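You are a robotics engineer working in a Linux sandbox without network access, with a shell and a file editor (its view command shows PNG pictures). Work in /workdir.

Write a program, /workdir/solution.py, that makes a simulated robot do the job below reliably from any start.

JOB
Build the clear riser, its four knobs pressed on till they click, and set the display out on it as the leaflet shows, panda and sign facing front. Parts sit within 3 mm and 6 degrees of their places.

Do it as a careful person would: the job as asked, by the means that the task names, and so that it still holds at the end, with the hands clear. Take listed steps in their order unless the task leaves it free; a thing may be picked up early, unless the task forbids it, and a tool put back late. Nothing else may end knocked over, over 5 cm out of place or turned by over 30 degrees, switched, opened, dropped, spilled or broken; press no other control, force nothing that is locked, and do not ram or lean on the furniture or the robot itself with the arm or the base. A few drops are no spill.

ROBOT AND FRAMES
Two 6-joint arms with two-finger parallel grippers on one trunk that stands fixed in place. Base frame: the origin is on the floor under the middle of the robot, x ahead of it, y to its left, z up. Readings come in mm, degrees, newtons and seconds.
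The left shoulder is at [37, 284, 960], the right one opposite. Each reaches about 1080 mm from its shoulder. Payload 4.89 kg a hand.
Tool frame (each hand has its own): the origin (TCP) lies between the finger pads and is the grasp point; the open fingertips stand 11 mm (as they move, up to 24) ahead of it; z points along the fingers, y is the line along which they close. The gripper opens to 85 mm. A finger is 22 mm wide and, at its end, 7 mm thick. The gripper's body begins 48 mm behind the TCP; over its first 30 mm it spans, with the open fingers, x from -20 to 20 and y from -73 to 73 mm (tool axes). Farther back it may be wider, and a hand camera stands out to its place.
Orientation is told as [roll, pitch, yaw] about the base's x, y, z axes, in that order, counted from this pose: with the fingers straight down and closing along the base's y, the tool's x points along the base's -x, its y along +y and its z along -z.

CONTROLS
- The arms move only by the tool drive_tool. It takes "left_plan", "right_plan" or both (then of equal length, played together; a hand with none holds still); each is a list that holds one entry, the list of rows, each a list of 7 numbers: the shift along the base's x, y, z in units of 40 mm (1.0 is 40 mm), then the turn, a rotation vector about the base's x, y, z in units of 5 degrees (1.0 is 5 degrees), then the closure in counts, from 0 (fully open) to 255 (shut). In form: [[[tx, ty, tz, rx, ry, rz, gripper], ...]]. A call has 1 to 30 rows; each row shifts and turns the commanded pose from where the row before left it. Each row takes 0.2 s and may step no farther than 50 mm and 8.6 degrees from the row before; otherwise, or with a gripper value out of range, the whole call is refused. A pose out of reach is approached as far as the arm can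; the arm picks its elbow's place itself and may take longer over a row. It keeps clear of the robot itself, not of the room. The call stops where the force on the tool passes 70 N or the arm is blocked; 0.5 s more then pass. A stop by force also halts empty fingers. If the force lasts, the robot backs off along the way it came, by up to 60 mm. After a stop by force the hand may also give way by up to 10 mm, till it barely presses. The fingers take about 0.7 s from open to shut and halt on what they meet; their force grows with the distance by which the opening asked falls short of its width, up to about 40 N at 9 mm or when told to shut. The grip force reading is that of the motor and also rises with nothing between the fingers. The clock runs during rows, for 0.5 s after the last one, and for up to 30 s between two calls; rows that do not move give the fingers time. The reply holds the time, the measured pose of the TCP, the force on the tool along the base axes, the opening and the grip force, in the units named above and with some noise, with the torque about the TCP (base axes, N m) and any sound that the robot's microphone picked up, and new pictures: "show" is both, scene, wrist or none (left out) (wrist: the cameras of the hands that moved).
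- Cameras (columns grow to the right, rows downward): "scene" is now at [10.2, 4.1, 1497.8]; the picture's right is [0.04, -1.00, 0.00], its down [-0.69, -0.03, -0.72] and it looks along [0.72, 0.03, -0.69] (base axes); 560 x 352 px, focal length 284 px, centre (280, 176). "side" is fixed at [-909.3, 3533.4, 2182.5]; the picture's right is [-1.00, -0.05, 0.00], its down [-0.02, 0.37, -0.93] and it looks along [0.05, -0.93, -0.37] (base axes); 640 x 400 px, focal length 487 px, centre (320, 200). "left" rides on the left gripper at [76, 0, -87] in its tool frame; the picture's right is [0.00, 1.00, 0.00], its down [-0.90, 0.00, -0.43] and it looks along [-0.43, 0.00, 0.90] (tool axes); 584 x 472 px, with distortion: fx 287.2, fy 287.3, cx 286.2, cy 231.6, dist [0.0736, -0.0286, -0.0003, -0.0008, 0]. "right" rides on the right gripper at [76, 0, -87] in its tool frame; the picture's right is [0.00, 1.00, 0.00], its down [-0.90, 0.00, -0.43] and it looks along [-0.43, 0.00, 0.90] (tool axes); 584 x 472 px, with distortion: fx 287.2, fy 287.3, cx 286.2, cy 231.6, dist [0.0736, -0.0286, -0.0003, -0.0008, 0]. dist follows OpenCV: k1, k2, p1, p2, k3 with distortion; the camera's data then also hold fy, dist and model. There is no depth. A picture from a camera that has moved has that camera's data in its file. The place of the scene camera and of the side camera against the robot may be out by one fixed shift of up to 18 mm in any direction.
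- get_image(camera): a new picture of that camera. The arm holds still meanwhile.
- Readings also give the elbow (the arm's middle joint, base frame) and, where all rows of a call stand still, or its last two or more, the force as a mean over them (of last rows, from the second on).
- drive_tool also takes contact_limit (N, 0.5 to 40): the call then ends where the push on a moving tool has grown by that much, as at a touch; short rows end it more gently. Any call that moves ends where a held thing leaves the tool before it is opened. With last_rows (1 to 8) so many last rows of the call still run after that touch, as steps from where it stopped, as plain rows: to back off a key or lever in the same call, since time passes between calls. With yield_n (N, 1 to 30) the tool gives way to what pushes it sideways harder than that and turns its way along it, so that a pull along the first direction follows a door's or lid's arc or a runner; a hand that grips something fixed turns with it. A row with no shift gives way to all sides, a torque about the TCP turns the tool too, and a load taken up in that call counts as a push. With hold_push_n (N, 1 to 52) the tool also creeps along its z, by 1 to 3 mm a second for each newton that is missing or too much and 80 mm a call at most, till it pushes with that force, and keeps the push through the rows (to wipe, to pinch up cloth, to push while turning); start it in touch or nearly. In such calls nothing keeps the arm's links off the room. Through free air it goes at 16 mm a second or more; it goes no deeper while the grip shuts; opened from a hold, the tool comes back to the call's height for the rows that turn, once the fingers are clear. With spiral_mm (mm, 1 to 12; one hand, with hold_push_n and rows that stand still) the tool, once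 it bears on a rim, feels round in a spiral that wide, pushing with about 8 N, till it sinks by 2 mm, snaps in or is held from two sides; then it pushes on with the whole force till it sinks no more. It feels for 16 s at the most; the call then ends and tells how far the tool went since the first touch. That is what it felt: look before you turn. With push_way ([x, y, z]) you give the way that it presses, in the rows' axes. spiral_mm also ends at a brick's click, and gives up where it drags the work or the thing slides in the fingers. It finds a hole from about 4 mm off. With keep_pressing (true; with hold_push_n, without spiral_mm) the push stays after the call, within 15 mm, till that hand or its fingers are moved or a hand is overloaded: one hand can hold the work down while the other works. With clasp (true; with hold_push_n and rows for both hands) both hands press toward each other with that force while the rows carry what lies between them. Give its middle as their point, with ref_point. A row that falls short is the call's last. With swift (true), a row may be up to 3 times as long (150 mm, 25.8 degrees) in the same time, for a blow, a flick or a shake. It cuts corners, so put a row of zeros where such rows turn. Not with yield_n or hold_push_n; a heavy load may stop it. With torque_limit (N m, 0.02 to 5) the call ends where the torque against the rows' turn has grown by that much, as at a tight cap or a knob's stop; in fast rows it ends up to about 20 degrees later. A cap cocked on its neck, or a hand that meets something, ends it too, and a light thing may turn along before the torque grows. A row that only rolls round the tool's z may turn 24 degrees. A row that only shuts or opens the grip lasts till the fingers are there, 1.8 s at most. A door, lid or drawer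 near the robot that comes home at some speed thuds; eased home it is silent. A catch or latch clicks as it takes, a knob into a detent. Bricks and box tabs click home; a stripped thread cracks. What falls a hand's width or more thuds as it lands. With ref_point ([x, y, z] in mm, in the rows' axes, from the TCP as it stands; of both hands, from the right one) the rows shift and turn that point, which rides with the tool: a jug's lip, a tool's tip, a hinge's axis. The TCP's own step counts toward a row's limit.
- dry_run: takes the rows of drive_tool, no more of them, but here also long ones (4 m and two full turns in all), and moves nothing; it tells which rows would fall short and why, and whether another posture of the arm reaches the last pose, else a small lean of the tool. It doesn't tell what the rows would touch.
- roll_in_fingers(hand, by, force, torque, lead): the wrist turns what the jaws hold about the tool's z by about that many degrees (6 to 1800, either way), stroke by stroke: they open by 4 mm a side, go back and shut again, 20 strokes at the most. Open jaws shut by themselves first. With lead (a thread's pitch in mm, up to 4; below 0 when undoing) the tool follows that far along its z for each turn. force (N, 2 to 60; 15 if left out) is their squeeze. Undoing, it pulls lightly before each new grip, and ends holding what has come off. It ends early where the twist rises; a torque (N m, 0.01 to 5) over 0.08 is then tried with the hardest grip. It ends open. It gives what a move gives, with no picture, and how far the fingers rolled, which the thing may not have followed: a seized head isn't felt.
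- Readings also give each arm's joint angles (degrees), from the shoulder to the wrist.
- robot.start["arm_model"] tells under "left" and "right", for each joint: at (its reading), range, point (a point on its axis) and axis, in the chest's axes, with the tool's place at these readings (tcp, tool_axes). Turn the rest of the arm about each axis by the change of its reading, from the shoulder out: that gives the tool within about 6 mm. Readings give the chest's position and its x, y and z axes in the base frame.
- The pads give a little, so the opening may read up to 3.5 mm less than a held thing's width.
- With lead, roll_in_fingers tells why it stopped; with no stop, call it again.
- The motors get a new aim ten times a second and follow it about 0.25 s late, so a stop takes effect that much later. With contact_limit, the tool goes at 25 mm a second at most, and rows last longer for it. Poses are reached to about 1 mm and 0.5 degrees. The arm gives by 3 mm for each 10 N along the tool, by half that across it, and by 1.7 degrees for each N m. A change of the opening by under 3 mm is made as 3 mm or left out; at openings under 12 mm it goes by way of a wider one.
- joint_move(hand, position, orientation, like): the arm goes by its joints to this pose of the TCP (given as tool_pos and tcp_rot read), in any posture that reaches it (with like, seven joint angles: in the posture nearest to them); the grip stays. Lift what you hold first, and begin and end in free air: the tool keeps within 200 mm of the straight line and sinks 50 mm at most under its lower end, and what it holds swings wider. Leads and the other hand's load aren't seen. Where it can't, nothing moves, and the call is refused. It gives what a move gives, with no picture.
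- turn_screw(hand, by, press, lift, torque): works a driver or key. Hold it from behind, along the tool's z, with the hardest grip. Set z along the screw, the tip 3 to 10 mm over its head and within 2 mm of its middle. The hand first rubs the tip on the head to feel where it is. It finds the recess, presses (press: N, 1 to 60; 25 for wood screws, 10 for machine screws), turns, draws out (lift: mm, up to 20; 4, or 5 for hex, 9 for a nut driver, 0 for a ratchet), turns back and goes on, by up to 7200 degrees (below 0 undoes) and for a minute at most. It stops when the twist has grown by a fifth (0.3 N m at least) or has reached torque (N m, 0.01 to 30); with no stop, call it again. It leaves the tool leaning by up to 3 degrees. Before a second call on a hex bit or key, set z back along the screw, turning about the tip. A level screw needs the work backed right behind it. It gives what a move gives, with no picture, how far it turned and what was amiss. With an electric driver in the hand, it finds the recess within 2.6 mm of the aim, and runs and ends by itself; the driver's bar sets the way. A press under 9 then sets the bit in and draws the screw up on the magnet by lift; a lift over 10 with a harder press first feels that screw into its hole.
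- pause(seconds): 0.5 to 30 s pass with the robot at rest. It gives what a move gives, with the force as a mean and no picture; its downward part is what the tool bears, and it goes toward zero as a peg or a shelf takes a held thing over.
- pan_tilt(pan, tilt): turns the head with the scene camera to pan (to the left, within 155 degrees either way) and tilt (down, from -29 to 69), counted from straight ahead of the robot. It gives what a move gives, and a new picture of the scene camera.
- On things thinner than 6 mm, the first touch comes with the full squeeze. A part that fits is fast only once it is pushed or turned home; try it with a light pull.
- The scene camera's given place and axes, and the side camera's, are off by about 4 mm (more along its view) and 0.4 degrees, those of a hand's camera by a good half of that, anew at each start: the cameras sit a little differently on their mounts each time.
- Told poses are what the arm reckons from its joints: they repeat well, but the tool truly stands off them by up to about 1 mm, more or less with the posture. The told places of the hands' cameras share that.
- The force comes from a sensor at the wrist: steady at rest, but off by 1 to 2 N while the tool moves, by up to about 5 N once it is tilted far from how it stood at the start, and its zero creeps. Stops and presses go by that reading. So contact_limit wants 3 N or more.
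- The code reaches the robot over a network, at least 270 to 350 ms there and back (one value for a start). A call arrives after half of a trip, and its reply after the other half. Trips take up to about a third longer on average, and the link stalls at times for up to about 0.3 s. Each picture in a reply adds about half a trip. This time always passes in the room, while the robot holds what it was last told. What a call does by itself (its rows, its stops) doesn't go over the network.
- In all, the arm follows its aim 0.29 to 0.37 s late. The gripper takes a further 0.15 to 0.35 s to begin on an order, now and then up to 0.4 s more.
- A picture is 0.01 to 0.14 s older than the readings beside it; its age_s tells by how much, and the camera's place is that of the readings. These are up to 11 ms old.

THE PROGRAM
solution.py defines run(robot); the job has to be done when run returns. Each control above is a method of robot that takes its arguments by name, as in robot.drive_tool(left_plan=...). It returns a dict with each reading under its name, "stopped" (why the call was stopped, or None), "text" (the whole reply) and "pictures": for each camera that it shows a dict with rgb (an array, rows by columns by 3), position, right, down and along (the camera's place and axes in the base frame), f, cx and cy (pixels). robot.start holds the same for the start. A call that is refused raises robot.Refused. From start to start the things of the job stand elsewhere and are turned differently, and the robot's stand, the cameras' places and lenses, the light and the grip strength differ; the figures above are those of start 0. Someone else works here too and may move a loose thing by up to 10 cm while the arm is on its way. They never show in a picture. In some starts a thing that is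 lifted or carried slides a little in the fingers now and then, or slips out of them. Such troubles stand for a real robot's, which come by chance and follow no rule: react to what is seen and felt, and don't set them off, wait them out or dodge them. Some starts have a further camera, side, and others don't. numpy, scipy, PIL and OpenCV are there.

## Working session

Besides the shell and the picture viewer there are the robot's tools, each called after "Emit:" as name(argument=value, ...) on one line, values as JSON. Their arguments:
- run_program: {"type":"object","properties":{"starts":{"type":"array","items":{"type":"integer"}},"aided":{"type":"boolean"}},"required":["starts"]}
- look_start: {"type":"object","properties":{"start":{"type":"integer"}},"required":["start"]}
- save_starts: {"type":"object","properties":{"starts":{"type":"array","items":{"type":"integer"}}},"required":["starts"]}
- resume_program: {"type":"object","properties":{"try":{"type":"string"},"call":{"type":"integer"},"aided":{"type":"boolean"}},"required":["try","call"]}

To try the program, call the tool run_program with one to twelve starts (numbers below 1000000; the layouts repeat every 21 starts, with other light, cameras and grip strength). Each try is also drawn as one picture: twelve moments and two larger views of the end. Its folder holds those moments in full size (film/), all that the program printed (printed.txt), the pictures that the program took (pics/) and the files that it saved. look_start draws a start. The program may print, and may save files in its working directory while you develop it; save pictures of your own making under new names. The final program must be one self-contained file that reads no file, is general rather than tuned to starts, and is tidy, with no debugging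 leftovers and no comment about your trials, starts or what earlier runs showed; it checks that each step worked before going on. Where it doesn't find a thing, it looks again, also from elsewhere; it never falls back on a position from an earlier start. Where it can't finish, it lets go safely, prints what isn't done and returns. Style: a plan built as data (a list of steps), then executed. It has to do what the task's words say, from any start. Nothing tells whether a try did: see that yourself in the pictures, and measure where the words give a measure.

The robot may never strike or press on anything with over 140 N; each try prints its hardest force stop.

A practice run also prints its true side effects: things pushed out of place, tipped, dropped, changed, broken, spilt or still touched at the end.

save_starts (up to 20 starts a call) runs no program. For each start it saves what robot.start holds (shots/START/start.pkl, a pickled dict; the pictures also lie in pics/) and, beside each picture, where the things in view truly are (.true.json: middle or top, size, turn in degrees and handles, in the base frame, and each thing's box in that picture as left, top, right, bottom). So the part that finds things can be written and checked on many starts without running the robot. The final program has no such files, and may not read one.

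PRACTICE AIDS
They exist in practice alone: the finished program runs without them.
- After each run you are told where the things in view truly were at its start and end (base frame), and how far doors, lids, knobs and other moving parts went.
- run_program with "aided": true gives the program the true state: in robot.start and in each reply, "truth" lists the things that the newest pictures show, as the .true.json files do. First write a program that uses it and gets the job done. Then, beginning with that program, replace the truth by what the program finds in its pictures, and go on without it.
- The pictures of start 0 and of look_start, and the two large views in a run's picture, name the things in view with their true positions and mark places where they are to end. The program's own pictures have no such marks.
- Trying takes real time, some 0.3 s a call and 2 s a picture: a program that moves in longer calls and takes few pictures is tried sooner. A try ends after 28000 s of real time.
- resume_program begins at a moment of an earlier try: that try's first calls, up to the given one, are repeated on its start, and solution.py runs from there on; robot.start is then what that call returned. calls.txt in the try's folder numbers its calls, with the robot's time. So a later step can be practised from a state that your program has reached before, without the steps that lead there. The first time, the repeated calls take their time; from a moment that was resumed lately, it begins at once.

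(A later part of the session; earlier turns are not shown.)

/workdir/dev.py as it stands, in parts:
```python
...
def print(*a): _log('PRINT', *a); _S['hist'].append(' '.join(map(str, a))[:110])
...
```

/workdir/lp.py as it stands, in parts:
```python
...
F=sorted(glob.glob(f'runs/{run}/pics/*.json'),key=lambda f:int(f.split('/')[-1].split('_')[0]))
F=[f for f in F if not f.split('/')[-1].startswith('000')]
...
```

View /workdir/v/end067.png

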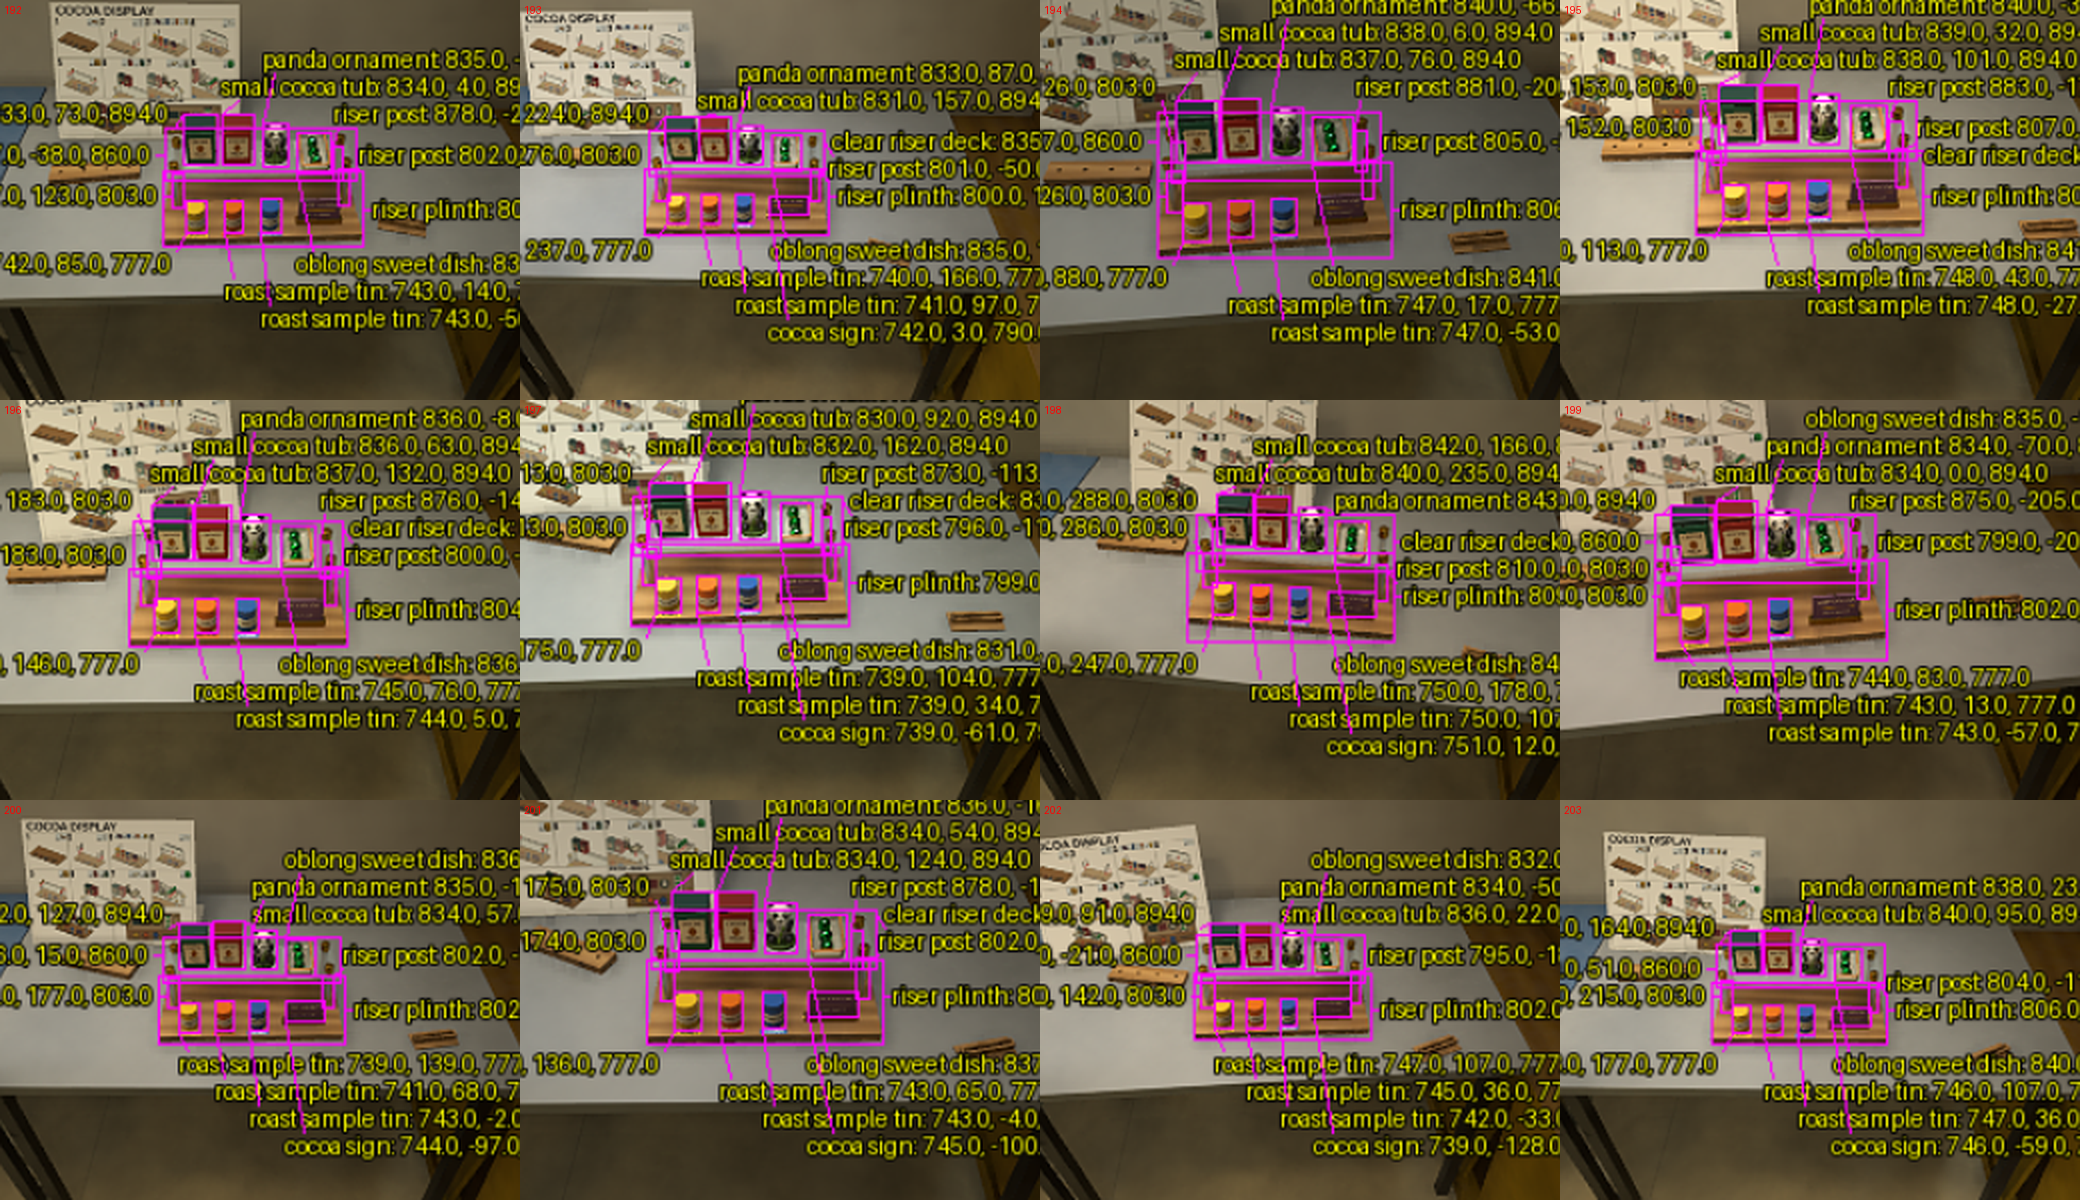

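```bash
cd /workdir && cat > t93.py <<'EOF'
import numpy as np, io, contextlib
ALL={}
for f in ('grade054.py','grade064.py','grade067.py'):
    g={}
    with contextlib.redirect_stdout(io.StringIO()): exec(open(f).read(),g)
    ALL.update(g['R'])
E={k:[] for k in ('g','r','panda','dish','deck')}; F={k:[] for k in E}
for s,d in ALL.items():
    try:
        P=np.array(d['posts'],float); ey=(P[1::2]-P[::2]).sum(0); ey/=np.linalg.norm(ey); ex=np.array([ey[1],-ey[0]])
    except Exception as e: print(s,'skip'); continue
    o=np.array(d['deck'],float); p=np.array(d['p'],float)
    c=P.mean(0) if len(P)==4 else P.mean(0)+38*ex
    B=np.array([ex,ey])
    for k,(a,b) in dict(g=(-3.1,112),r=(-3.1,43),panda=(-3.1,-28.1),dish=(-3.1,-103.2),deck=(0,0)).items():
        E[k].append(B@(d[k]-o)-(a,b)); F[k].append(B@(d[k]-c)-(a,b))
for k in E:
    e=np.array(E[k]); f=np.array(F[k])
    print(k,len(e),'vs deck mean',e.mean(0).round(2),'sd',e.std(0).round(2),' vs posts mean',f.mean(0).round(2),'sd',f.std(0).round(2),'max',np.linalg.norm(f,axis=1).max().round(1))
EOF
python t93.py; grep -n "MARKS" -A3 src/b_shapes.py | head -40; grep -n "def holds" -B12 -A22 src/f_scene.py src/d_space.py src/c_vision.py src/b_shapes.py; cat lp.py; cat cp.py
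```

```text
g 34 vs deck mean [ 0.89 -0.11] sd [0.61 0.75]  vs posts mean [ 0.28 -0.02] sd [0.53 0.62] max 1.6
r 34 vs deck mean [ 0.64 -0.09] sd [0.79 0.83]  vs posts mean [ 0.04 -0.  ] sd [0.8  0.75] max 2.4
panda 34 vs deck mean [ 0.79 -0.3 ] sd [0.64 0.88]  vs posts mean [ 0.18 -0.21] sd [0.65 0.74] max 2.0
dish 34 vs deck mean [ 0.72 -0.21] sd [0.73 0.64]  vs posts mean [ 0.11 -0.13] sd [0.68 0.62] max 1.9
deck 34 vs deck mean [0. 0.] sd [0. 0.]  vs posts mean [-0.61  0.09] sd [0.37 0.52] max 1.8
153:MARKS = {"green tub": (-112, -3.1), "red tub": (-43, -3.1), "panda": (28.1, -3.1),
154-         "dish": (103.2, -3.1)}
155-RACK_HOLES = [(x, 0) for x in (-72, -24, 24, 72)]
156-PLINTH_TOP, RACK_TOP, DECK_TOP, DISH_FLOOR, SHOULDER = 20, 18, 5, 4, 98
--
172:    return Shape([slab("line", 30.3, 24.3, at=MARKS["green tub"], corner=4, **line),
173:                  slab("line", 30.3, 24.3, at=MARKS["red tub"], corner=4, **line),
174:                  drum("line", 27.4, at=MARKS["panda"], **line),
175:                  slab("line", 29.3, 51.3, at=MARKS["dish"], corner=4, **line),
176-                  slab("", 180, 57.5, 0, DECK_TOP, role="clear"),
177-                  slab("", 148, 2, DECK_TOP, 30, (0, 55.5), role="clear")])
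178-
src/b_shapes.py-311-
src/b_shapes.py-312-@dataclass
src/b_shapes.py-313-class Seat:
src/b_shapes.py-314-    """A place for a thing, in the frame of the thing under it or, without one, on the table."""
src/b_shapes.py-315-    base: Thing
src/b_shapes.py-316-    place: np.ndarray
src/b_shapes.py-317-    rim: float = 0
src/b_shapes.py-318-
src/b_shapes.py-319-    @property
src/b_shapes.py-320-    def pose(self):
src/b_shapes.py-321-        return self.base.pose @ self.place if self.base else self.place
src/b_shapes.py-322-
src/b_shapes.py:323:    def holds(self, thing):
src/b_shapes.py-324-        """Whether the thing sits here, well within what the job allows."""
src/b_shapes.py-325-        miss, repeat = inverse(self.pose) @ thing.pose, thing.shape.repeat
src/b_shapes.py-326-        turn = abs((yaw_of(miss) + repeat / 2) % repeat - repeat / 2) * thing.shows_yaw
src/b_shapes.py-327-        near = length(place_of(miss)) < (3 if thing.kind == "deck" or thing.misses > 1 else 2)
src/b_shapes.py-328-        return thing.on is self.base and near and max(turn, tilt_of(miss)) < 4
src/b_shapes.py-329-
src/b_shapes.py-330-    def receive(self, thing):
src/b_shapes.py-331-        thing.on, thing.local, thing.rim, thing.measured = self.base, self.place, self.rim, False
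src/b_shapes.py-332-
src/b_shapes.py-333-
src/b_shapes.py-334-# --------------------------------------------------------------------------------- the gripper
src/b_shapes.py-335-
src/b_shapes.py-336-OPEN = 85.3
src/b_shapes.py-337-
src/b_shapes.py-338-
src/b_shapes.py-339-def fingertip(opening):
src/b_shapes.py-340-    """How far the fingertips stand ahead of the TCP; they swing forward as they close."""
src/b_shapes.py-341-    return np.sqrt(57.5 ** 2 - (opening / 2 - 5.5) ** 2) - 33
src/b_shapes.py-342-
src/b_shapes.py-343-
src/b_shapes.py-344-def finger_parts(opening):
src/b_shapes.py-345-    """Pad, back and knuckle of both fingers in the tool frame, from rows of
import json,glob,numpy as np,sys
np.set_printoptions(precision=0,suppress=True)
run=sys.argv[1]
calls=[l.split() for l in open(f'runs/{run}/calls.txt')]
imgs=[c for c in calls if c[-1]=='get_image']
F=sorted(glob.glob(f'runs/{run}/pics/*.json'),key=lambda f:int(f.split('/')[-1].split('_')[0]))
F=[f for f in F if not f.split('/')[-1].startswith('000')]
k=0
for f,c in zip(F,imgs):
    p=json.load(open(f)); P=np.array(p['position']); a=np.array(p['along']); hit=P+a*(748-P[2])/a[2]
    if float(sys.argv[2])<float(c[1])<float(sys.argv[3]):
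        k+=1; print(f.split('/')[-1].split('.')[0][:-3],'#'+c[0],c[1][:-2],'%d,%d,%d>%d,%d'%(*P,*hit[:2]),end=' | ' if k%4 else '\n')
import cv2,glob,sys,numpy as np
run=sys.argv[1]; ims=[]
for n in sys.argv[2:]:
    f=glob.glob(f'runs/{run}/pics/{int(n):03d}_*.png')[0]; im=cv2.resize(cv2.imread(f),None,fx=.8,fy=.8,interpolation=cv2.INTER_AREA)
    cv2.putText(im,n,(5,20),0,.7,(0,255,255),2); ims.append(im)
k=4 if len(ims)>6 else 3
while len(ims)%k: ims.append(ims[0]*0)
cv2.imwrite('v/b.png',np.vstack([np.hstack(ims[i:i+k]) for i in range(0,len(ims),k)]))
```

```bash
cd /workdir && python lp.py 067_start203 780 1200
```

```text
359_ri #312 804 825,-164,1011>913,-76 | 373_l #326 834 726,214,1005>848,213 | 388_ri #340 864 731,-130,1005>848,-98 | 403_l #354 893 724,161,1097>929,162
405_l #356 896 724,-58,1097>930,-59 | 408_ri #359 908 965,-168,886>1334,-281 | 414_ri #365 926 706,162,985>1370,170 | 420_ri #370 937 703,163,991>1375,164
423_l #373 949 755,162,1074>910,164 | 431_l #381 965 761,162,1068>913,164 | 434_ri #384 974 856,-294,981>870,-311 | 441_ri #390 991 814,126,1152>815,85
447_ri #396 1007 833,132,1093>831,99 | 449_ri #398 1013 641,-224,905>717,-216 | 454_ri #403 1027 762,-53,1007>886,-52 | 459_ri #408 1038 763,-52,1000>881,-52
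462_ri #410 1043 887,-404,941>993,-448 | 468_ri #416 1062 791,-46,1086>890,124 | 474_ri #422 1076 793,-46,1056>882,110 | 476_ri #424 1081 868,-263,988>925,-163
481_ri #429 1096 839,-126,1005>838,-4 | 487_ri #434 1106 838,-126,1009>838,-1 | 489_ri #436 1113 690,-327,894>752,-362 | 494_ri #441 1127 735,-52,1010>858,-50
499_ri #446 1137 732,-53,1013>860,-51 | 506_ri #453 1153 727,46,1029>882,-137 | 509_ri #455 1158 727,-149,1011>874,25 | 511_ri #457 1164 934,-337,865>1053,-338
516_ri #462 1178 764,-53,985>1001,-50 | 521_ri #467 1187 764,-51,992>1013,-52 | 523_ri #469 1191 670,131,1096>875,132 | 525_ri #471 1194 724,-56,1095>928,-56
```

```bash
cd /workdir && python - <<'EOF'
import cv2,glob,numpy as np
ims=[]
for n in (441,447,523,525):
    f=glob.glob(f'runs/067_start203/pics/{n:03d}_*.png')[0]; im=cv2.resize(cv2.imread(f),None,fx=1.5,fy=1.5,interpolation=cv2.INTER_CUBIC); cv2.putText(im,str(n),(5,20),0,.7,(0,255,255),2); ims.append(im)
cv2.imwrite('v/b.png',np.vstack([np.hstack(ims[:2]),np.hstack(ims[2:])]))
EOF
grep -n "def confirm" -A32 src/f_scene.py; sed -n 225,310p src/b_shapes.py
```

```text
39:    def confirm(self, thing, views):
40-        """Whether the views show the thing about where it should be; if so, update its pose."""
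41-        matcher = Matcher(thing, views, self.without(thing), thing.rest)
42-        expected, fits = thing.pose, []
43-        starts = [expected]
44-        if not thing.measured:
45-            spot = matcher.climb(expected @ inverse(matcher.rest), 3, 4 * thing.shows_yaw)
46-            starts.append(spot @ matcher.rest)
47-        for thing.pose in starts:
48-            fits.append((*self.sharpen(thing, views), thing.pose))
49-        count, share, pose = fits[-1] if fits[-1][0] > 1.1 * fits[0][0] else fits[0]
50-        likeness = matcher.likeness(pose @ inverse(matcher.rest))
51-        there = count >= 10 and (share > 0.5 or share > 0.3 and (likeness > 0.55 or count > 100))
52-        if thing.measured and len(views) == 1:
53-            # One picture only touches up a measured pose: the more it shows, the more it counts.
54-            shift = place_of(pose) - place_of(expected)
55-            there = there and (length(shift) < 2.5 or count > 150)
56-            pose = frame(shift * count / (count + 60)) @ expected
57-        thing.pose = pose if there else expected
58-        return there
59-
60-    def grounds(self, thing, step):
61-        """Grids of the spots on which the thing could lie, each with what is under its spots."""
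62-        spots = table_grid(step)
63-        under = np.full(spots.shape[:2], None)
64-        for base in sorted(self.without(*self.riders(thing)), key=lambda base: base.pose[2, 3]):
65-            if base.kind in FLOORS and base.shape.radius > thing.shape.radius:
66-                top = base.pose[2, 3] + FLOORS[base.kind]
67-                local = apply(inverse(base.pose), spots)
68-                over = (abs(local[..., :2]) < base.shape.points.max(0)[:2]).all(-1)
69-                over &= spots[..., 2] < top
70-                if base.kind == "deck" and base.on:
71-                    beneath = np.ix_(over.any(1), over.any(0))
    "sign": Shape([slab("purple", 40, 2, 0, 60)],
                  rests=("lying 270", "lying 90", "upright", "lying 0")),
    "knob": Shape([lathe("brass", [(10, 0), (9.9, 13.5), (9, 16.3), (5.5, 18)]),
                   drum("black", 4, -0.1, 0.1, role="print")],
                  15, ("upright", "lying 0", "upside down")),
    "dish": dish_shape(),
    "panda": panda_shape(),
    "truffle": Shape([lathe("foil", [(10.6, 0), (10.8, 7), (10.6, 11), (9.3, 14.5), (6.3, 17.3),
                                     (2.5, 19.5)]), drum("foil", 10.6, -0.1, 0.1, role="print")],
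                     15, ("upright", "lying 0", "on its head")),
    **{f"{colour} tin": tin_shape(colour) for colour in SOCKETS},
    **{f"{colour} tub": tub_shape(colour) for colour in ("green", "red")},
}
PORTABLE = set(SHAPES) - {"plinth", "deck", "leaflet", "rack", "holder"}
SIGN_IN_HOLDER = frame((0, 0, 6))
SHAPES["sign in holder"] = Shape(
    [SHAPES["sign"].parts[0].moved(SIGN_IN_HOLDER), *SHAPES["holder"].parts], repeat=180)


class Thing:
    """Something on the table. It moves along with the thing that it is `on`, and its `rim` tells
    how deep it sits in a hole of that thing, or over a peg."""

    def __init__(self, kind, pose, on=None, rim=0, lost=False):
        self.kind, self.on, self.rim, self.lost = kind, on, rim, lost
        self.pose, self.misses = pose, 0
        self.measured = False       # whether its yaw is known better than one picture tells it
        self.seats = []             # where it was last bound for, and where it was taken from

    @property
    def pose(self):
        return self.on.pose @ self.local if self.on else self.local

    @pose.setter
    def pose(self, pose):
        self.local = inverse(self.on.pose) @ pose if self.on else pose

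    @property
    def seat(self):
        return Seat(self.on, self.local, self.rim)

    def lose(self):
        self.lost, self.seats = True, [self.seat]

    def turn_toward(self, pose):
        """Where a half turn leaves it looking the same, take the turn nearer to this pose."""
        if self.shape.repeat == 180 and self.rest == "upright":
            self.pose = self.pose @ about(Z, 180 * (angle_between(self.pose, pose) > 90))

    def attach(self, base):
        pose, self.on = self.pose, base
        self.pose = pose

    @property
    def shape(self):
        return SHAPES[self.kind]

    @property
    def centre(self):
        return apply(self.pose, [self.shape.middle])[0]

    @property
    def rest(self):
        up = self.pose[2]
        return max(RESTS, key=lambda rest: tipped(rest)[2] @ up)

    @property
    def lies(self):
        return 0 < RESTS[self.rest][0] < 180

    @property
    def shows_yaw(self):
        return self.shape.repeat > 15 or self.lies

    @property
    def loose(self):
        return self.kind in PORTABLE and self.on is None

    @property
    def stack(self):
        """The bodies that can shift on their own, from the table up to the one it belongs to."""
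        return (self.on.stack if self.on else []) + ([] if self.rim else [self])

    def rides_on(self, other):
        return self is other or (self.on is not None and self.on.rides_on(other))
```

View /workdir/v/b.png

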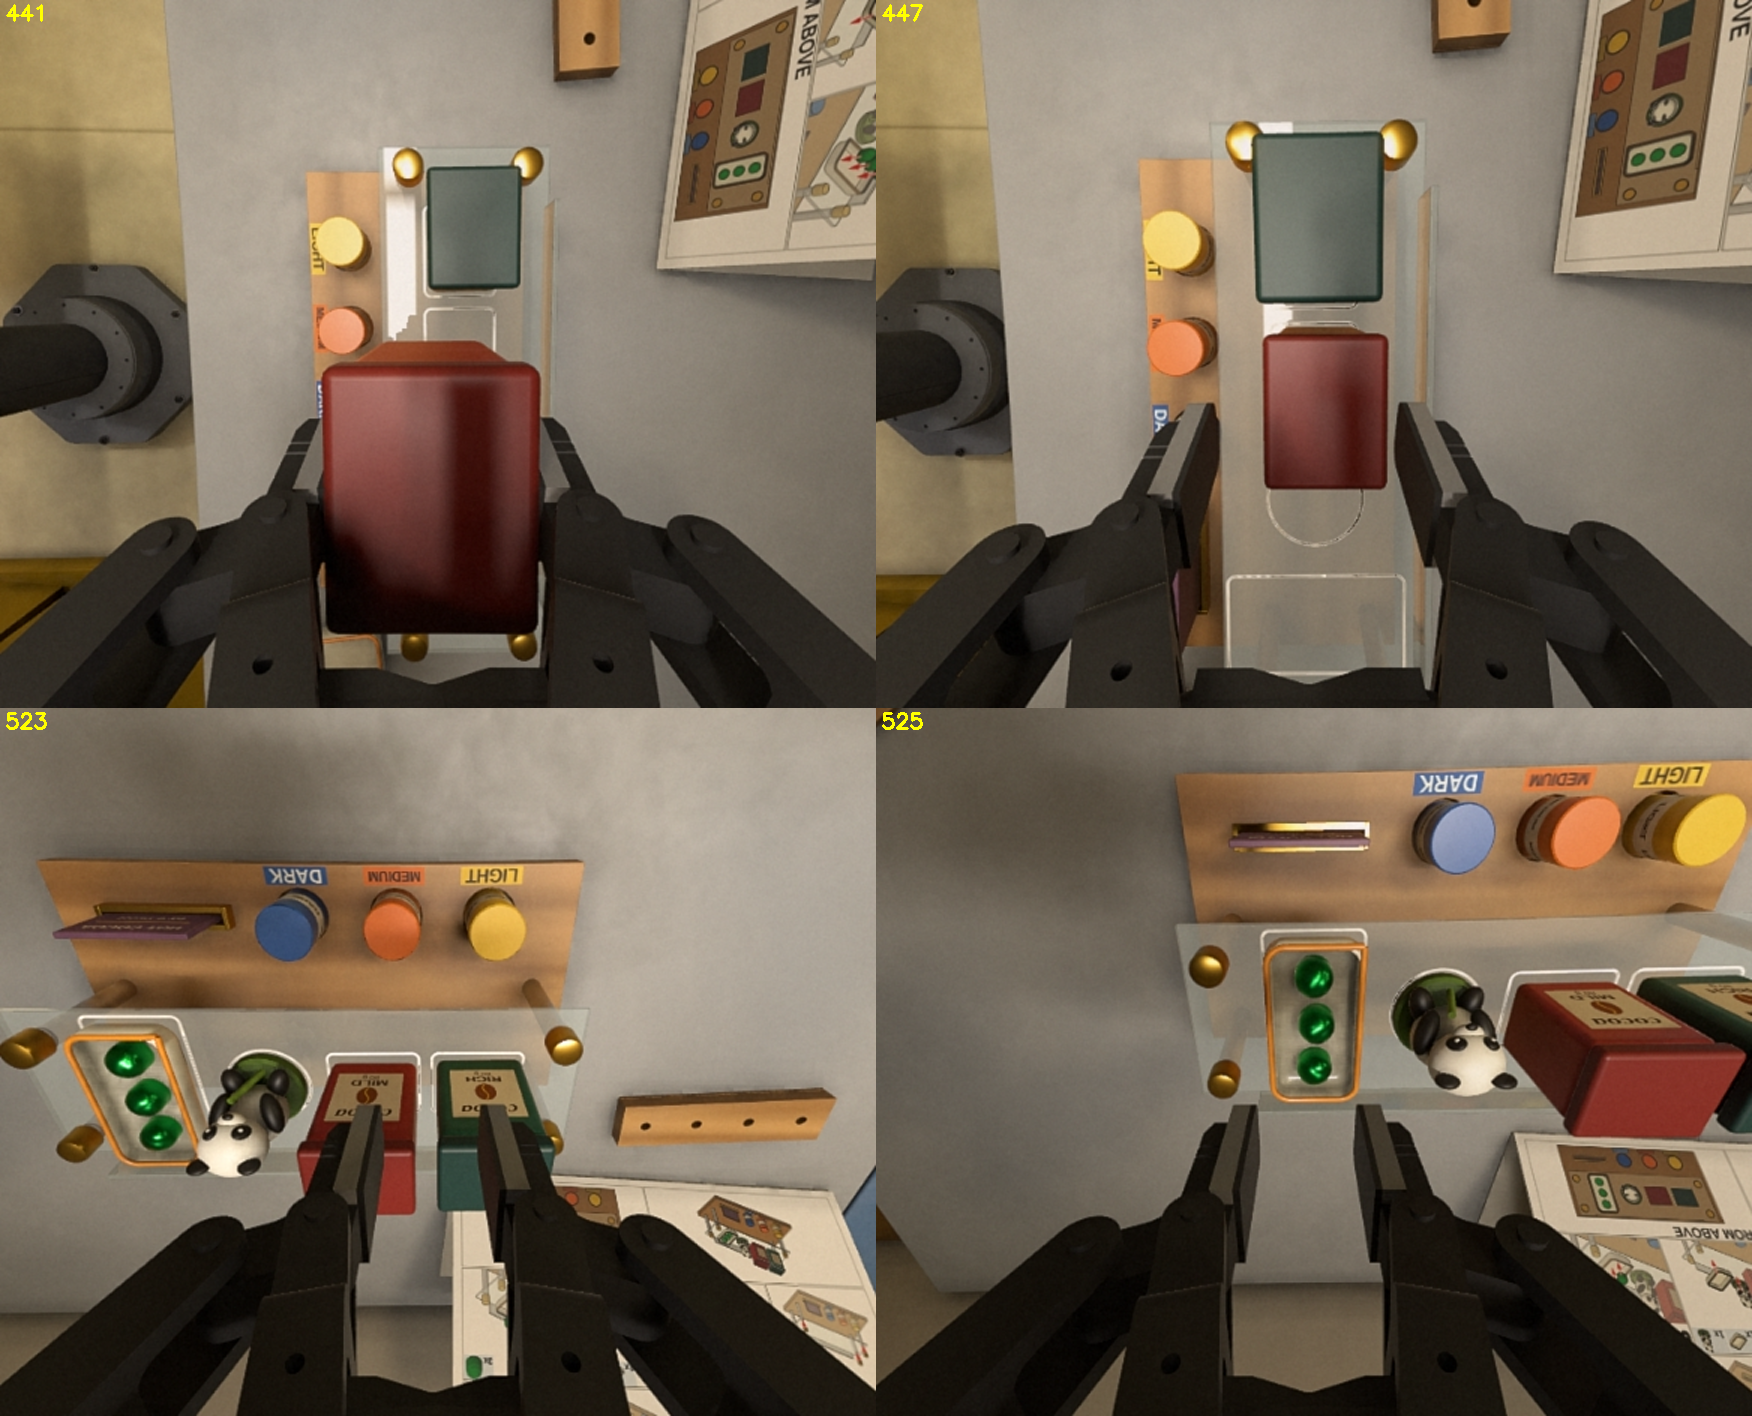

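```bash
cd /workdir && for r in 042 045 052 054 064; do echo $r $(ls runs/${r}_start*/p0*.pkl 2>/dev/null | wc -l); done; cat tv.py; cat dev.py; sed -n 1,38p src/f_scene.py
```

```text
042 1188
045 0
052 0
054 0
064 0
"""offline helpers"""
import glob,pickle,time,sys
for _f in sorted(glob.glob('/workdir/src/[a-z]_*.py')): exec(compile(open(_f).read(),_f,'exec'))
from mont import mont,br
np.set_printoptions(precision=1,suppress=True,linewidth=190)
def toolof(r,h): return frame(r[h+'_tool_pos'],Rotation.from_euler('xyz',r[h+'_tcp_rot'],degrees=True).as_matrix()@np.diag([-1.,1,-1]))
def load(f,h,lens):
    p,T,r=pickle.load(open(f,'rb'))
    if h+'_tool_pos' in r: v=View(p,lens,toolof(r,h),r[h+'_grip_width'])
    else:
        v=View(p,lens,None,85); v.tool=v.told@inverse(frame((76,0,-87),np.array([[0,1,0],[-.903,0,-.4295],[-.4295,0,.903]]).T))
    v.truth=T or []; v.hand=h; v.name=f; return v
def survey_views(d,pat='s[012]'):
    L={'left':Lens(),'right':Lens()}; V=[]
    for h in L:
        vs=[load(f,h,L[h]) for f in sorted(glob.glob(f'{d}/{pat}{h[0]}.pkl'))]; L[h].grey=balance(vs); V+=vs
    return V,L
def draw(v,things,g=1.3,k=1,hid=False):
    im=br(v.picture['rgb'][...,::-1],g).copy()
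    if hid: m=v.hidden(); im[m&~(cv2.erode(m.astype(np.uint8),np.ones((3,3)))>0)]=(255,0,255)
    if k!=1: im=cv2.resize(im,None,fx=k,fy=k,interpolation=cv2.INTER_CUBIC)
    for t in things:
        P=contour(v,[t])[0]
        for u in ((v.project(P)+.5)*k-.5).round().astype(int):
            if 0<=u[0]<im.shape[1] and 0<=u[1]<im.shape[0]: im[u[1],u[0]]=(255,255,0)
    return im[::-1,::-1].copy()
def crop(v,t,size=200,g=1.4,things=None,kmax=5):
    uv=v.project(apply(t.pose,t.shape.points)); m=(uv.max(0)+uv.min(0))/2; k=min(kmax,(size-10)/(np.ptp(uv,axis=0).max()+10)); c=size/2
    im=br(cv2.warpAffine(v.picture['rgb'][...,::-1],np.array([[-k,0,c+k*m[0]],[0,-k,c+k*m[1]]]),(size,size),flags=cv2.INTER_CUBIC),g).copy()
    for o in things or [t]:
        P=contour(v,[o])[0]
        for p in (c-k*(v.project(P)-m)).round().astype(int):
            if 0<=p.min() and p.max()<size: im[p[1],p[0]]=(255,255,0)
    return im
DIRS=sorted(glob.glob('/workdir/runs/005_start*')+glob.glob('/workdir/runs/007_start*'),key=lambda d:int(d.split('start')[1])%21)
class Shot:
    def __init__(s,f):
        d=pickle.load(open(f,'rb')); s.__dict__.update(d); s.name=f
        d['picture']['rgb']=cv2.imdecode(d['picture']['rgb'],1)
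        s.view=View(d['picture'],Lens(d['error'],d['grey']),d['tool'],d['opening'])
        s.scene=Scene(); s.scene.sides=d['sides']
        T=[Thing(k,p,lost=l) for k,p,o,r,l,pl in d['things']]
        for t,e in zip(T,d['things']): t.attach(T[e[2]] if e[2] is not None else None); t.rim,t.measured=e[5][:2] if e[5] else (0,False)
        s.scene.things=s.things=T; s.held=T[d['held']] if d['held'] is not None else None
def shots(run,*nums): return [Shot(glob.glob(f'/workdir/runs/{run}/p{n:03d}_*.pkl')[0]) for n in nums]
def sheet(S,cols=3,out='v/a.png',k=1,marks=True,g=1.3):
    ims=[]
    for s in S:
        im=draw(s.view,[t for t in s.things if not t.lost] if marks else [],g=g,k=k); cv2.putText(im,s.name.split('runs/')[1][:-4],(4,14),0,.45,(0,255,255)); ims.append(im)
    mont(ims,cols,out)


# ======================= development hook (not part of the final program)
import pickle as _pk, time as _time, traceback as _tb, builtins as _bi, os as _os
np.set_printoptions(precision=1, suppress=True, linewidth=220)
_LOG = open('log.txt', 'w'); _S = dict(n=0, t=0, pic=0, job=None, truth=[], hist=[])
def _log(*a): _bi.print('%6.1f' % _S['t'], *a, file=_LOG, flush=True)
def print(*a): _log('PRINT', *a); _S['hist'].append(' '.join(map(str, a))[:110])
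_NAMES = {'sign in holder': 'sign', 'holder': 'rest', 'rack': 'block'}
def _err(thing):
    c = [o for o in _S['truth'] if _NAMES.get(thing.kind, thing.kind).split()[-1] in o['name']]
    if thing.kind != 'rack': c = [o for o in c if 'block' not in o['name'] and ('rest' not in o['name']) == (thing.kind != 'holder')]
    if not c: return 'no truth'
    m = apply(thing.pose, [thing.shape.middle if thing.kind != 'sign in holder' else (0, 0, 36)])[0]
    o = min(c, key=lambda o: length(o['centre'] - m)); r = thing.shape.repeat
    return 'err %s yaw %.1f tilt %.1f/%s' % (m - o['centre'], ((yaw_of(thing.pose) - o['yaw'] + r / 2) % r - r / 2) * (r > 15), tilt_of(thing.pose), o.get('tilt'))
class _Spy:
    def __init__(s, r): s.r = r; s.start = r.start
    def __getattr__(s, name):
        def call(**kw):
            _S['n'] += 1
            if _S['n'] > _S.get('budget', 1100): raise RuntimeError('call budget')
            rep = getattr(s.r, name)(**kw)
            _S['t'] = rep.get('t', _S['t'])
            if name == 'get_image': _S['truth'] = rep.get('truth') or []
            elif name == 'drive_tool':
                h = 'left' if 'left_plan' in kw else 'right'; rows = np.array(kw[h + '_plan'][0])
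                extra = [l for l in rep['text'].split('\n') if not l.startswith(('t:', 'left', 'right', 'chest', 'head'))]
                _log('  #%d' % _S['n'], h[0], len(rows), 'd', rows[:, :3].sum(0) * 40, 'g', int(rows[0, 6]), {k: v for k, v in kw.items() if 'plan' not in k and k != 'push_way'} or '',
                     '->', rep[h + '_tool_pos'], 'F', rep[h + '_contact_force'], 'w', rep[h + '_grip_width'], rep[h + '_grasp_force'], ' | '.join(extra).replace('the force on the tool changed by as much as was asked; the commanded pose now lies on the row\'s line, as far along as the tool got', 'TOUCH').replace(' (left hand)', '').replace(' (right hand)', '')[:300])
            return rep
        return call
def _wrap(cls, name, after=None, before=None):
    f = getattr(cls, name)
    def g(*a, **k):
        t0 = _time.process_time()
        if before: before(*a, **k)
        r = f(*a, **k)
        if after: after(r, _time.process_time() - t0, *a, **k)
        return r
    setattr(cls, name, g)
def _state():
    j = _S['job']
    return [(t.kind, t.pose, j.scene.things.index(t.on) if t.on else None, t.rest, t.lost, (t.rim, t.measured, [(_ix(s.base), s.place, s.rim) for s in t.seats])) for t in j.scene.things]
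def _ix(t): return _S['job'].scene.things.index(t) if t else None
def _looked(v, dt, hand):
    import sys
    _S['pic'] += 1; j = _S['job']; fr = sys._getframe(2); tag = fr.f_code.co_name
    while tag in ('view_from', 'look_around', 'glance') or '<' in tag: fr = fr.f_back; tag = fr.f_code.co_name
    name = 'p%03d_%s_%s' % (_S['pic'], tag, hand.name[0]); _log('  look', name, ('held ' + _err(hand.held)) if hand.held else '')
    p = dict(v.picture); p['rgb'] = cv2.imencode('.png', p['rgb'])[1]
    _pk.dump(dict(picture=p, tool=hand.tool, opening=hand.opening, error=hand.lens.error, grey=hand.lens.grey, truth=_S['truth'], things=_state(), step=_S.get('step'), call=_S['n'],
                  sides=j.scene.sides if j.scene else None, held=j.scene.things.index(hand.held) if hand.held else None, grasp=hand.grasp, asked=hand.asked,
                  lenses={h.name[0]: (h.lens.error, h.lens.grey) for h in j.hands.values()}, placed={k: j.scene.things.index(t) for k, t in j.placed.items()},
                  handle=hand.handle and vars(hand.handle), clicked=[_ix(t) for t in j.clicked]), open(name + '.pkl', 'wb'))
_wrap(Hand, 'look', _looked)
_wrap(Matcher, 'likeness', lambda r, dt, m, *a: _S.update(like=r))
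_wrap(Scene, 'sharpen', lambda r, dt, *a: _S.setdefault('fits', []).append(r))
_wrap(Scene, 'confirm', lambda r, dt, s, t, v: _log('  confirm', t.kind, r, 'n %d share %.2f like %.2f' % (*max(_S['fits'], key=lambda f: f[0]), _S.get('like', 0)), place_of(t.pose), '%.1f' % yaw_of(t.pose), _err(t)), lambda *a: _S.update(fits=[]))
_wrap(Scene, 'identify', lambda r, dt, s, t, *a: _log('  identify', t.kind, r, t.rest, place_of(t.pose), '%.1f' % yaw_of(t.pose), _err(t), '%.1fs' % dt))
_wrap(Scene, 'discover', lambda r, dt, s, t, *a, **k: _log('  discover', t.kind, r, t.rest, 'like %.2f' % _S.get('like', 0), place_of(t.pose), '%.1f' % yaw_of(t.pose), _err(t) if len(a) > 1 else '', '%.1fs' % dt))
_refine = refine
def refine(things, views, others, spread, *a):
    p0 = things[0].pose; r = _refine(things, views, others, spread, *a)
    if spread[2]: _log('  refine', things[0].kind, 'n %d share %.2f' % r, 'change', place_of(things[0].pose) - place_of(p0), Rotation.from_matrix(things[0].pose[:3, :3] @ p0[:3, :3].T).as_rotvec(degrees=True), _err(things[0]))
    return r
def _planned(m, dt, j, t, goal, start=None, up=None):
    f = lambda T: 'lean %.0f roll %.0f spare %.0f' % (tilt_of(T @ DOWN), posture(m.side, T)[1], posture(m.side, T)[0])
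    m and start is None and _log("  plan", t.kind, t.rest, place_of(t.pose), '->', place_of(goal), '%s c%.1f w%.0f o%.0f | %s | %s' % ('LR'[m.side < 0], m.cost, m.handle.width, m.opening, f(t.pose @ m.grasp), f(goal @ m.spin @ m.grasp)) if m else None, '%.1fs' % dt)
_wrap(Job, 'plan', _planned)
_wrap(Job, 'attempt', None, lambda j, s: (_S.update(job=j, step=s.title), _log('STEP', s.title, 'call', _S['n'])))
_calibrate = calibrate
def calibrate(*a):
    r = _calibrate(*a); _log('  calibrated %d' % r, np.round(a[1][0].lens.error, 2).tolist(), place_of(a[0].pose), '%.2f' % yaw_of(a[0].pose)); return r
_run = run
def run(robot):
    try: _run(_Spy(robot))
    except Exception: _log(_tb.format_exc()); _bi.print(_tb.format_exc()[-160:])
    _log('END cpu %.0f' % _time.process_time(), 'calls', _S['n'], 'pics', _S['pic'])
    _pk.dump(_state(), open('end.pkl', 'wb')); _bi.print(len(_S['hist']) - 1, 'setbacks;', _S['hist'][-1:])
def _grade(T):
    get = lambda n: [o for o in T if n in o['name'] and 'block' not in o['name'] and 'rest' not in o['name']]
    pl = get('plinth')[0]; P = level(*pl['centre'][:2], 0, pl['yaw']); loc = lambda o: apply(inverse(P), [o['centre']])[0]
    d = lambda k: (MARKS[k][0], MARKS[k][1] + 35.5)
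    want = [('post', (*a, 803), None) for a in POST_HOLES] + [('tin', (*a, 776.8), None) for a in SOCKETS.values()] + [('knob', (*a, 859), None) for a in POST_HOLES]
    pairs = [(np.array(w[:2]), min(get(n), key=lambda o: length(loc(o) - w))['centre'][:2]) for n, w, _ in want[:7] if get(n)]
    pairs = [(a, b) for a, b in pairs if length(apply(P, [(*a, 0)])[0, :2] - b) < 5]
    if len(pairs) > 2:
        f = least_squares(lambda v: np.concatenate([apply(P @ level(v[0], v[1], 0, v[2]), [(*a, 0)])[0, :2] - b for a, b in pairs] + [v * .2]), np.zeros(3)).x; P = P @ level(f[0], f[1], 0, f[2])
    want += [('sign', (*SLOT, 790), 360), ('deck', (0, 35.5, 860), 360), ('tub', (*d('green tub'), 894), 180), ('tub', (*d('red tub'), 894), 180), ('panda', (*d('panda'), 890), 360), ('dish', (*d('dish'), 860), 180)]
    want += [('truffle', (d('dish')[0], d('dish')[1] + y, 863.8), None) for y in (29, 0, -29)]; out = []
    for n, w, rep in want:
        if not get(n): out.append(n + ' unseen'); continue
        o = min(get(n), key=lambda o: length(loc(o) - w)); e = loc(o) - w; y = ((o['yaw'] - yaw_of(P) + rep / 2) % rep - rep / 2) if rep else 0
        bad = length(e) > 3 or abs(y) > 6 or o.get('tilt', 0) > 6
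        if bad or length(e) > 1.8 or abs(y) > 3: out.append('%s%s %s y%.0f t%s' % ('BAD ' * int(bad), n, e.round(1).tolist() if length(e) < 15 else 'far', y, o.get('tilt', 0)))
    return '; '.join(out) or 'all within 1.8'
_run2 = run
def run(robot):
    _run2(robot)
    T = robot.get_image(camera='scene').get('truth')
    if T: _pk.dump(T, open('endtruth.pkl', 'wb')); _log('PRINT GRADE', _grade(T))

# ----------------------------------------------------------------------------- what stands where

INVENTORY = ["plinth", "rack", "leaflet", "red tub", "green tub", "yellow tin", "orange tin",
             "blue tin", "sign in holder", "panda", "dish", *["truffle"] * 3, *["knob"] * 4, "deck"]
FLOORS = {"plinth": PLINTH_TOP, "rack": RACK_TOP, "deck": DECK_TOP, "dish": DISH_FLOOR}


class Scene:
    """What is known of the table and the things on it."""

    def __init__(self):
        self.sides, self.things = None, []

    def all(self, kind):
        return [thing for thing in self.things if thing.kind == kind]

    def one(self, kind):
        return self.all(kind)[0]

    def riders(self, base):
        """The thing itself and, after it, everything that stands on it."""
        return [base] + [thing for thing in self.things
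                         if thing is not base and thing.rides_on(base)]

    def without(self, *things):
        return [thing for thing in self.things if thing not in things and not thing.lost]

    def inland(self, points):
        """How far the points lie inside the table's edges."""
        return -(points[..., :2] @ self.sides[:, :2].T + self.sides[:, 2]).max(-1)

    def sharpen(self, thing, views, reaches=(5, 3, 2, 2)):
        """Refine the pose of a resting thing by its edges, and by those of the parts set in it."""
        group = [rider for rider in self.riders(thing) if rider is thing or rider.rim]
        turn = 10 if thing.shows_yaw and not (thing.measured and len(views) == 1) else 0
        return refine(group, views, self.without(*group), [4, 4, 0, 0, 0, turn], reaches)
```

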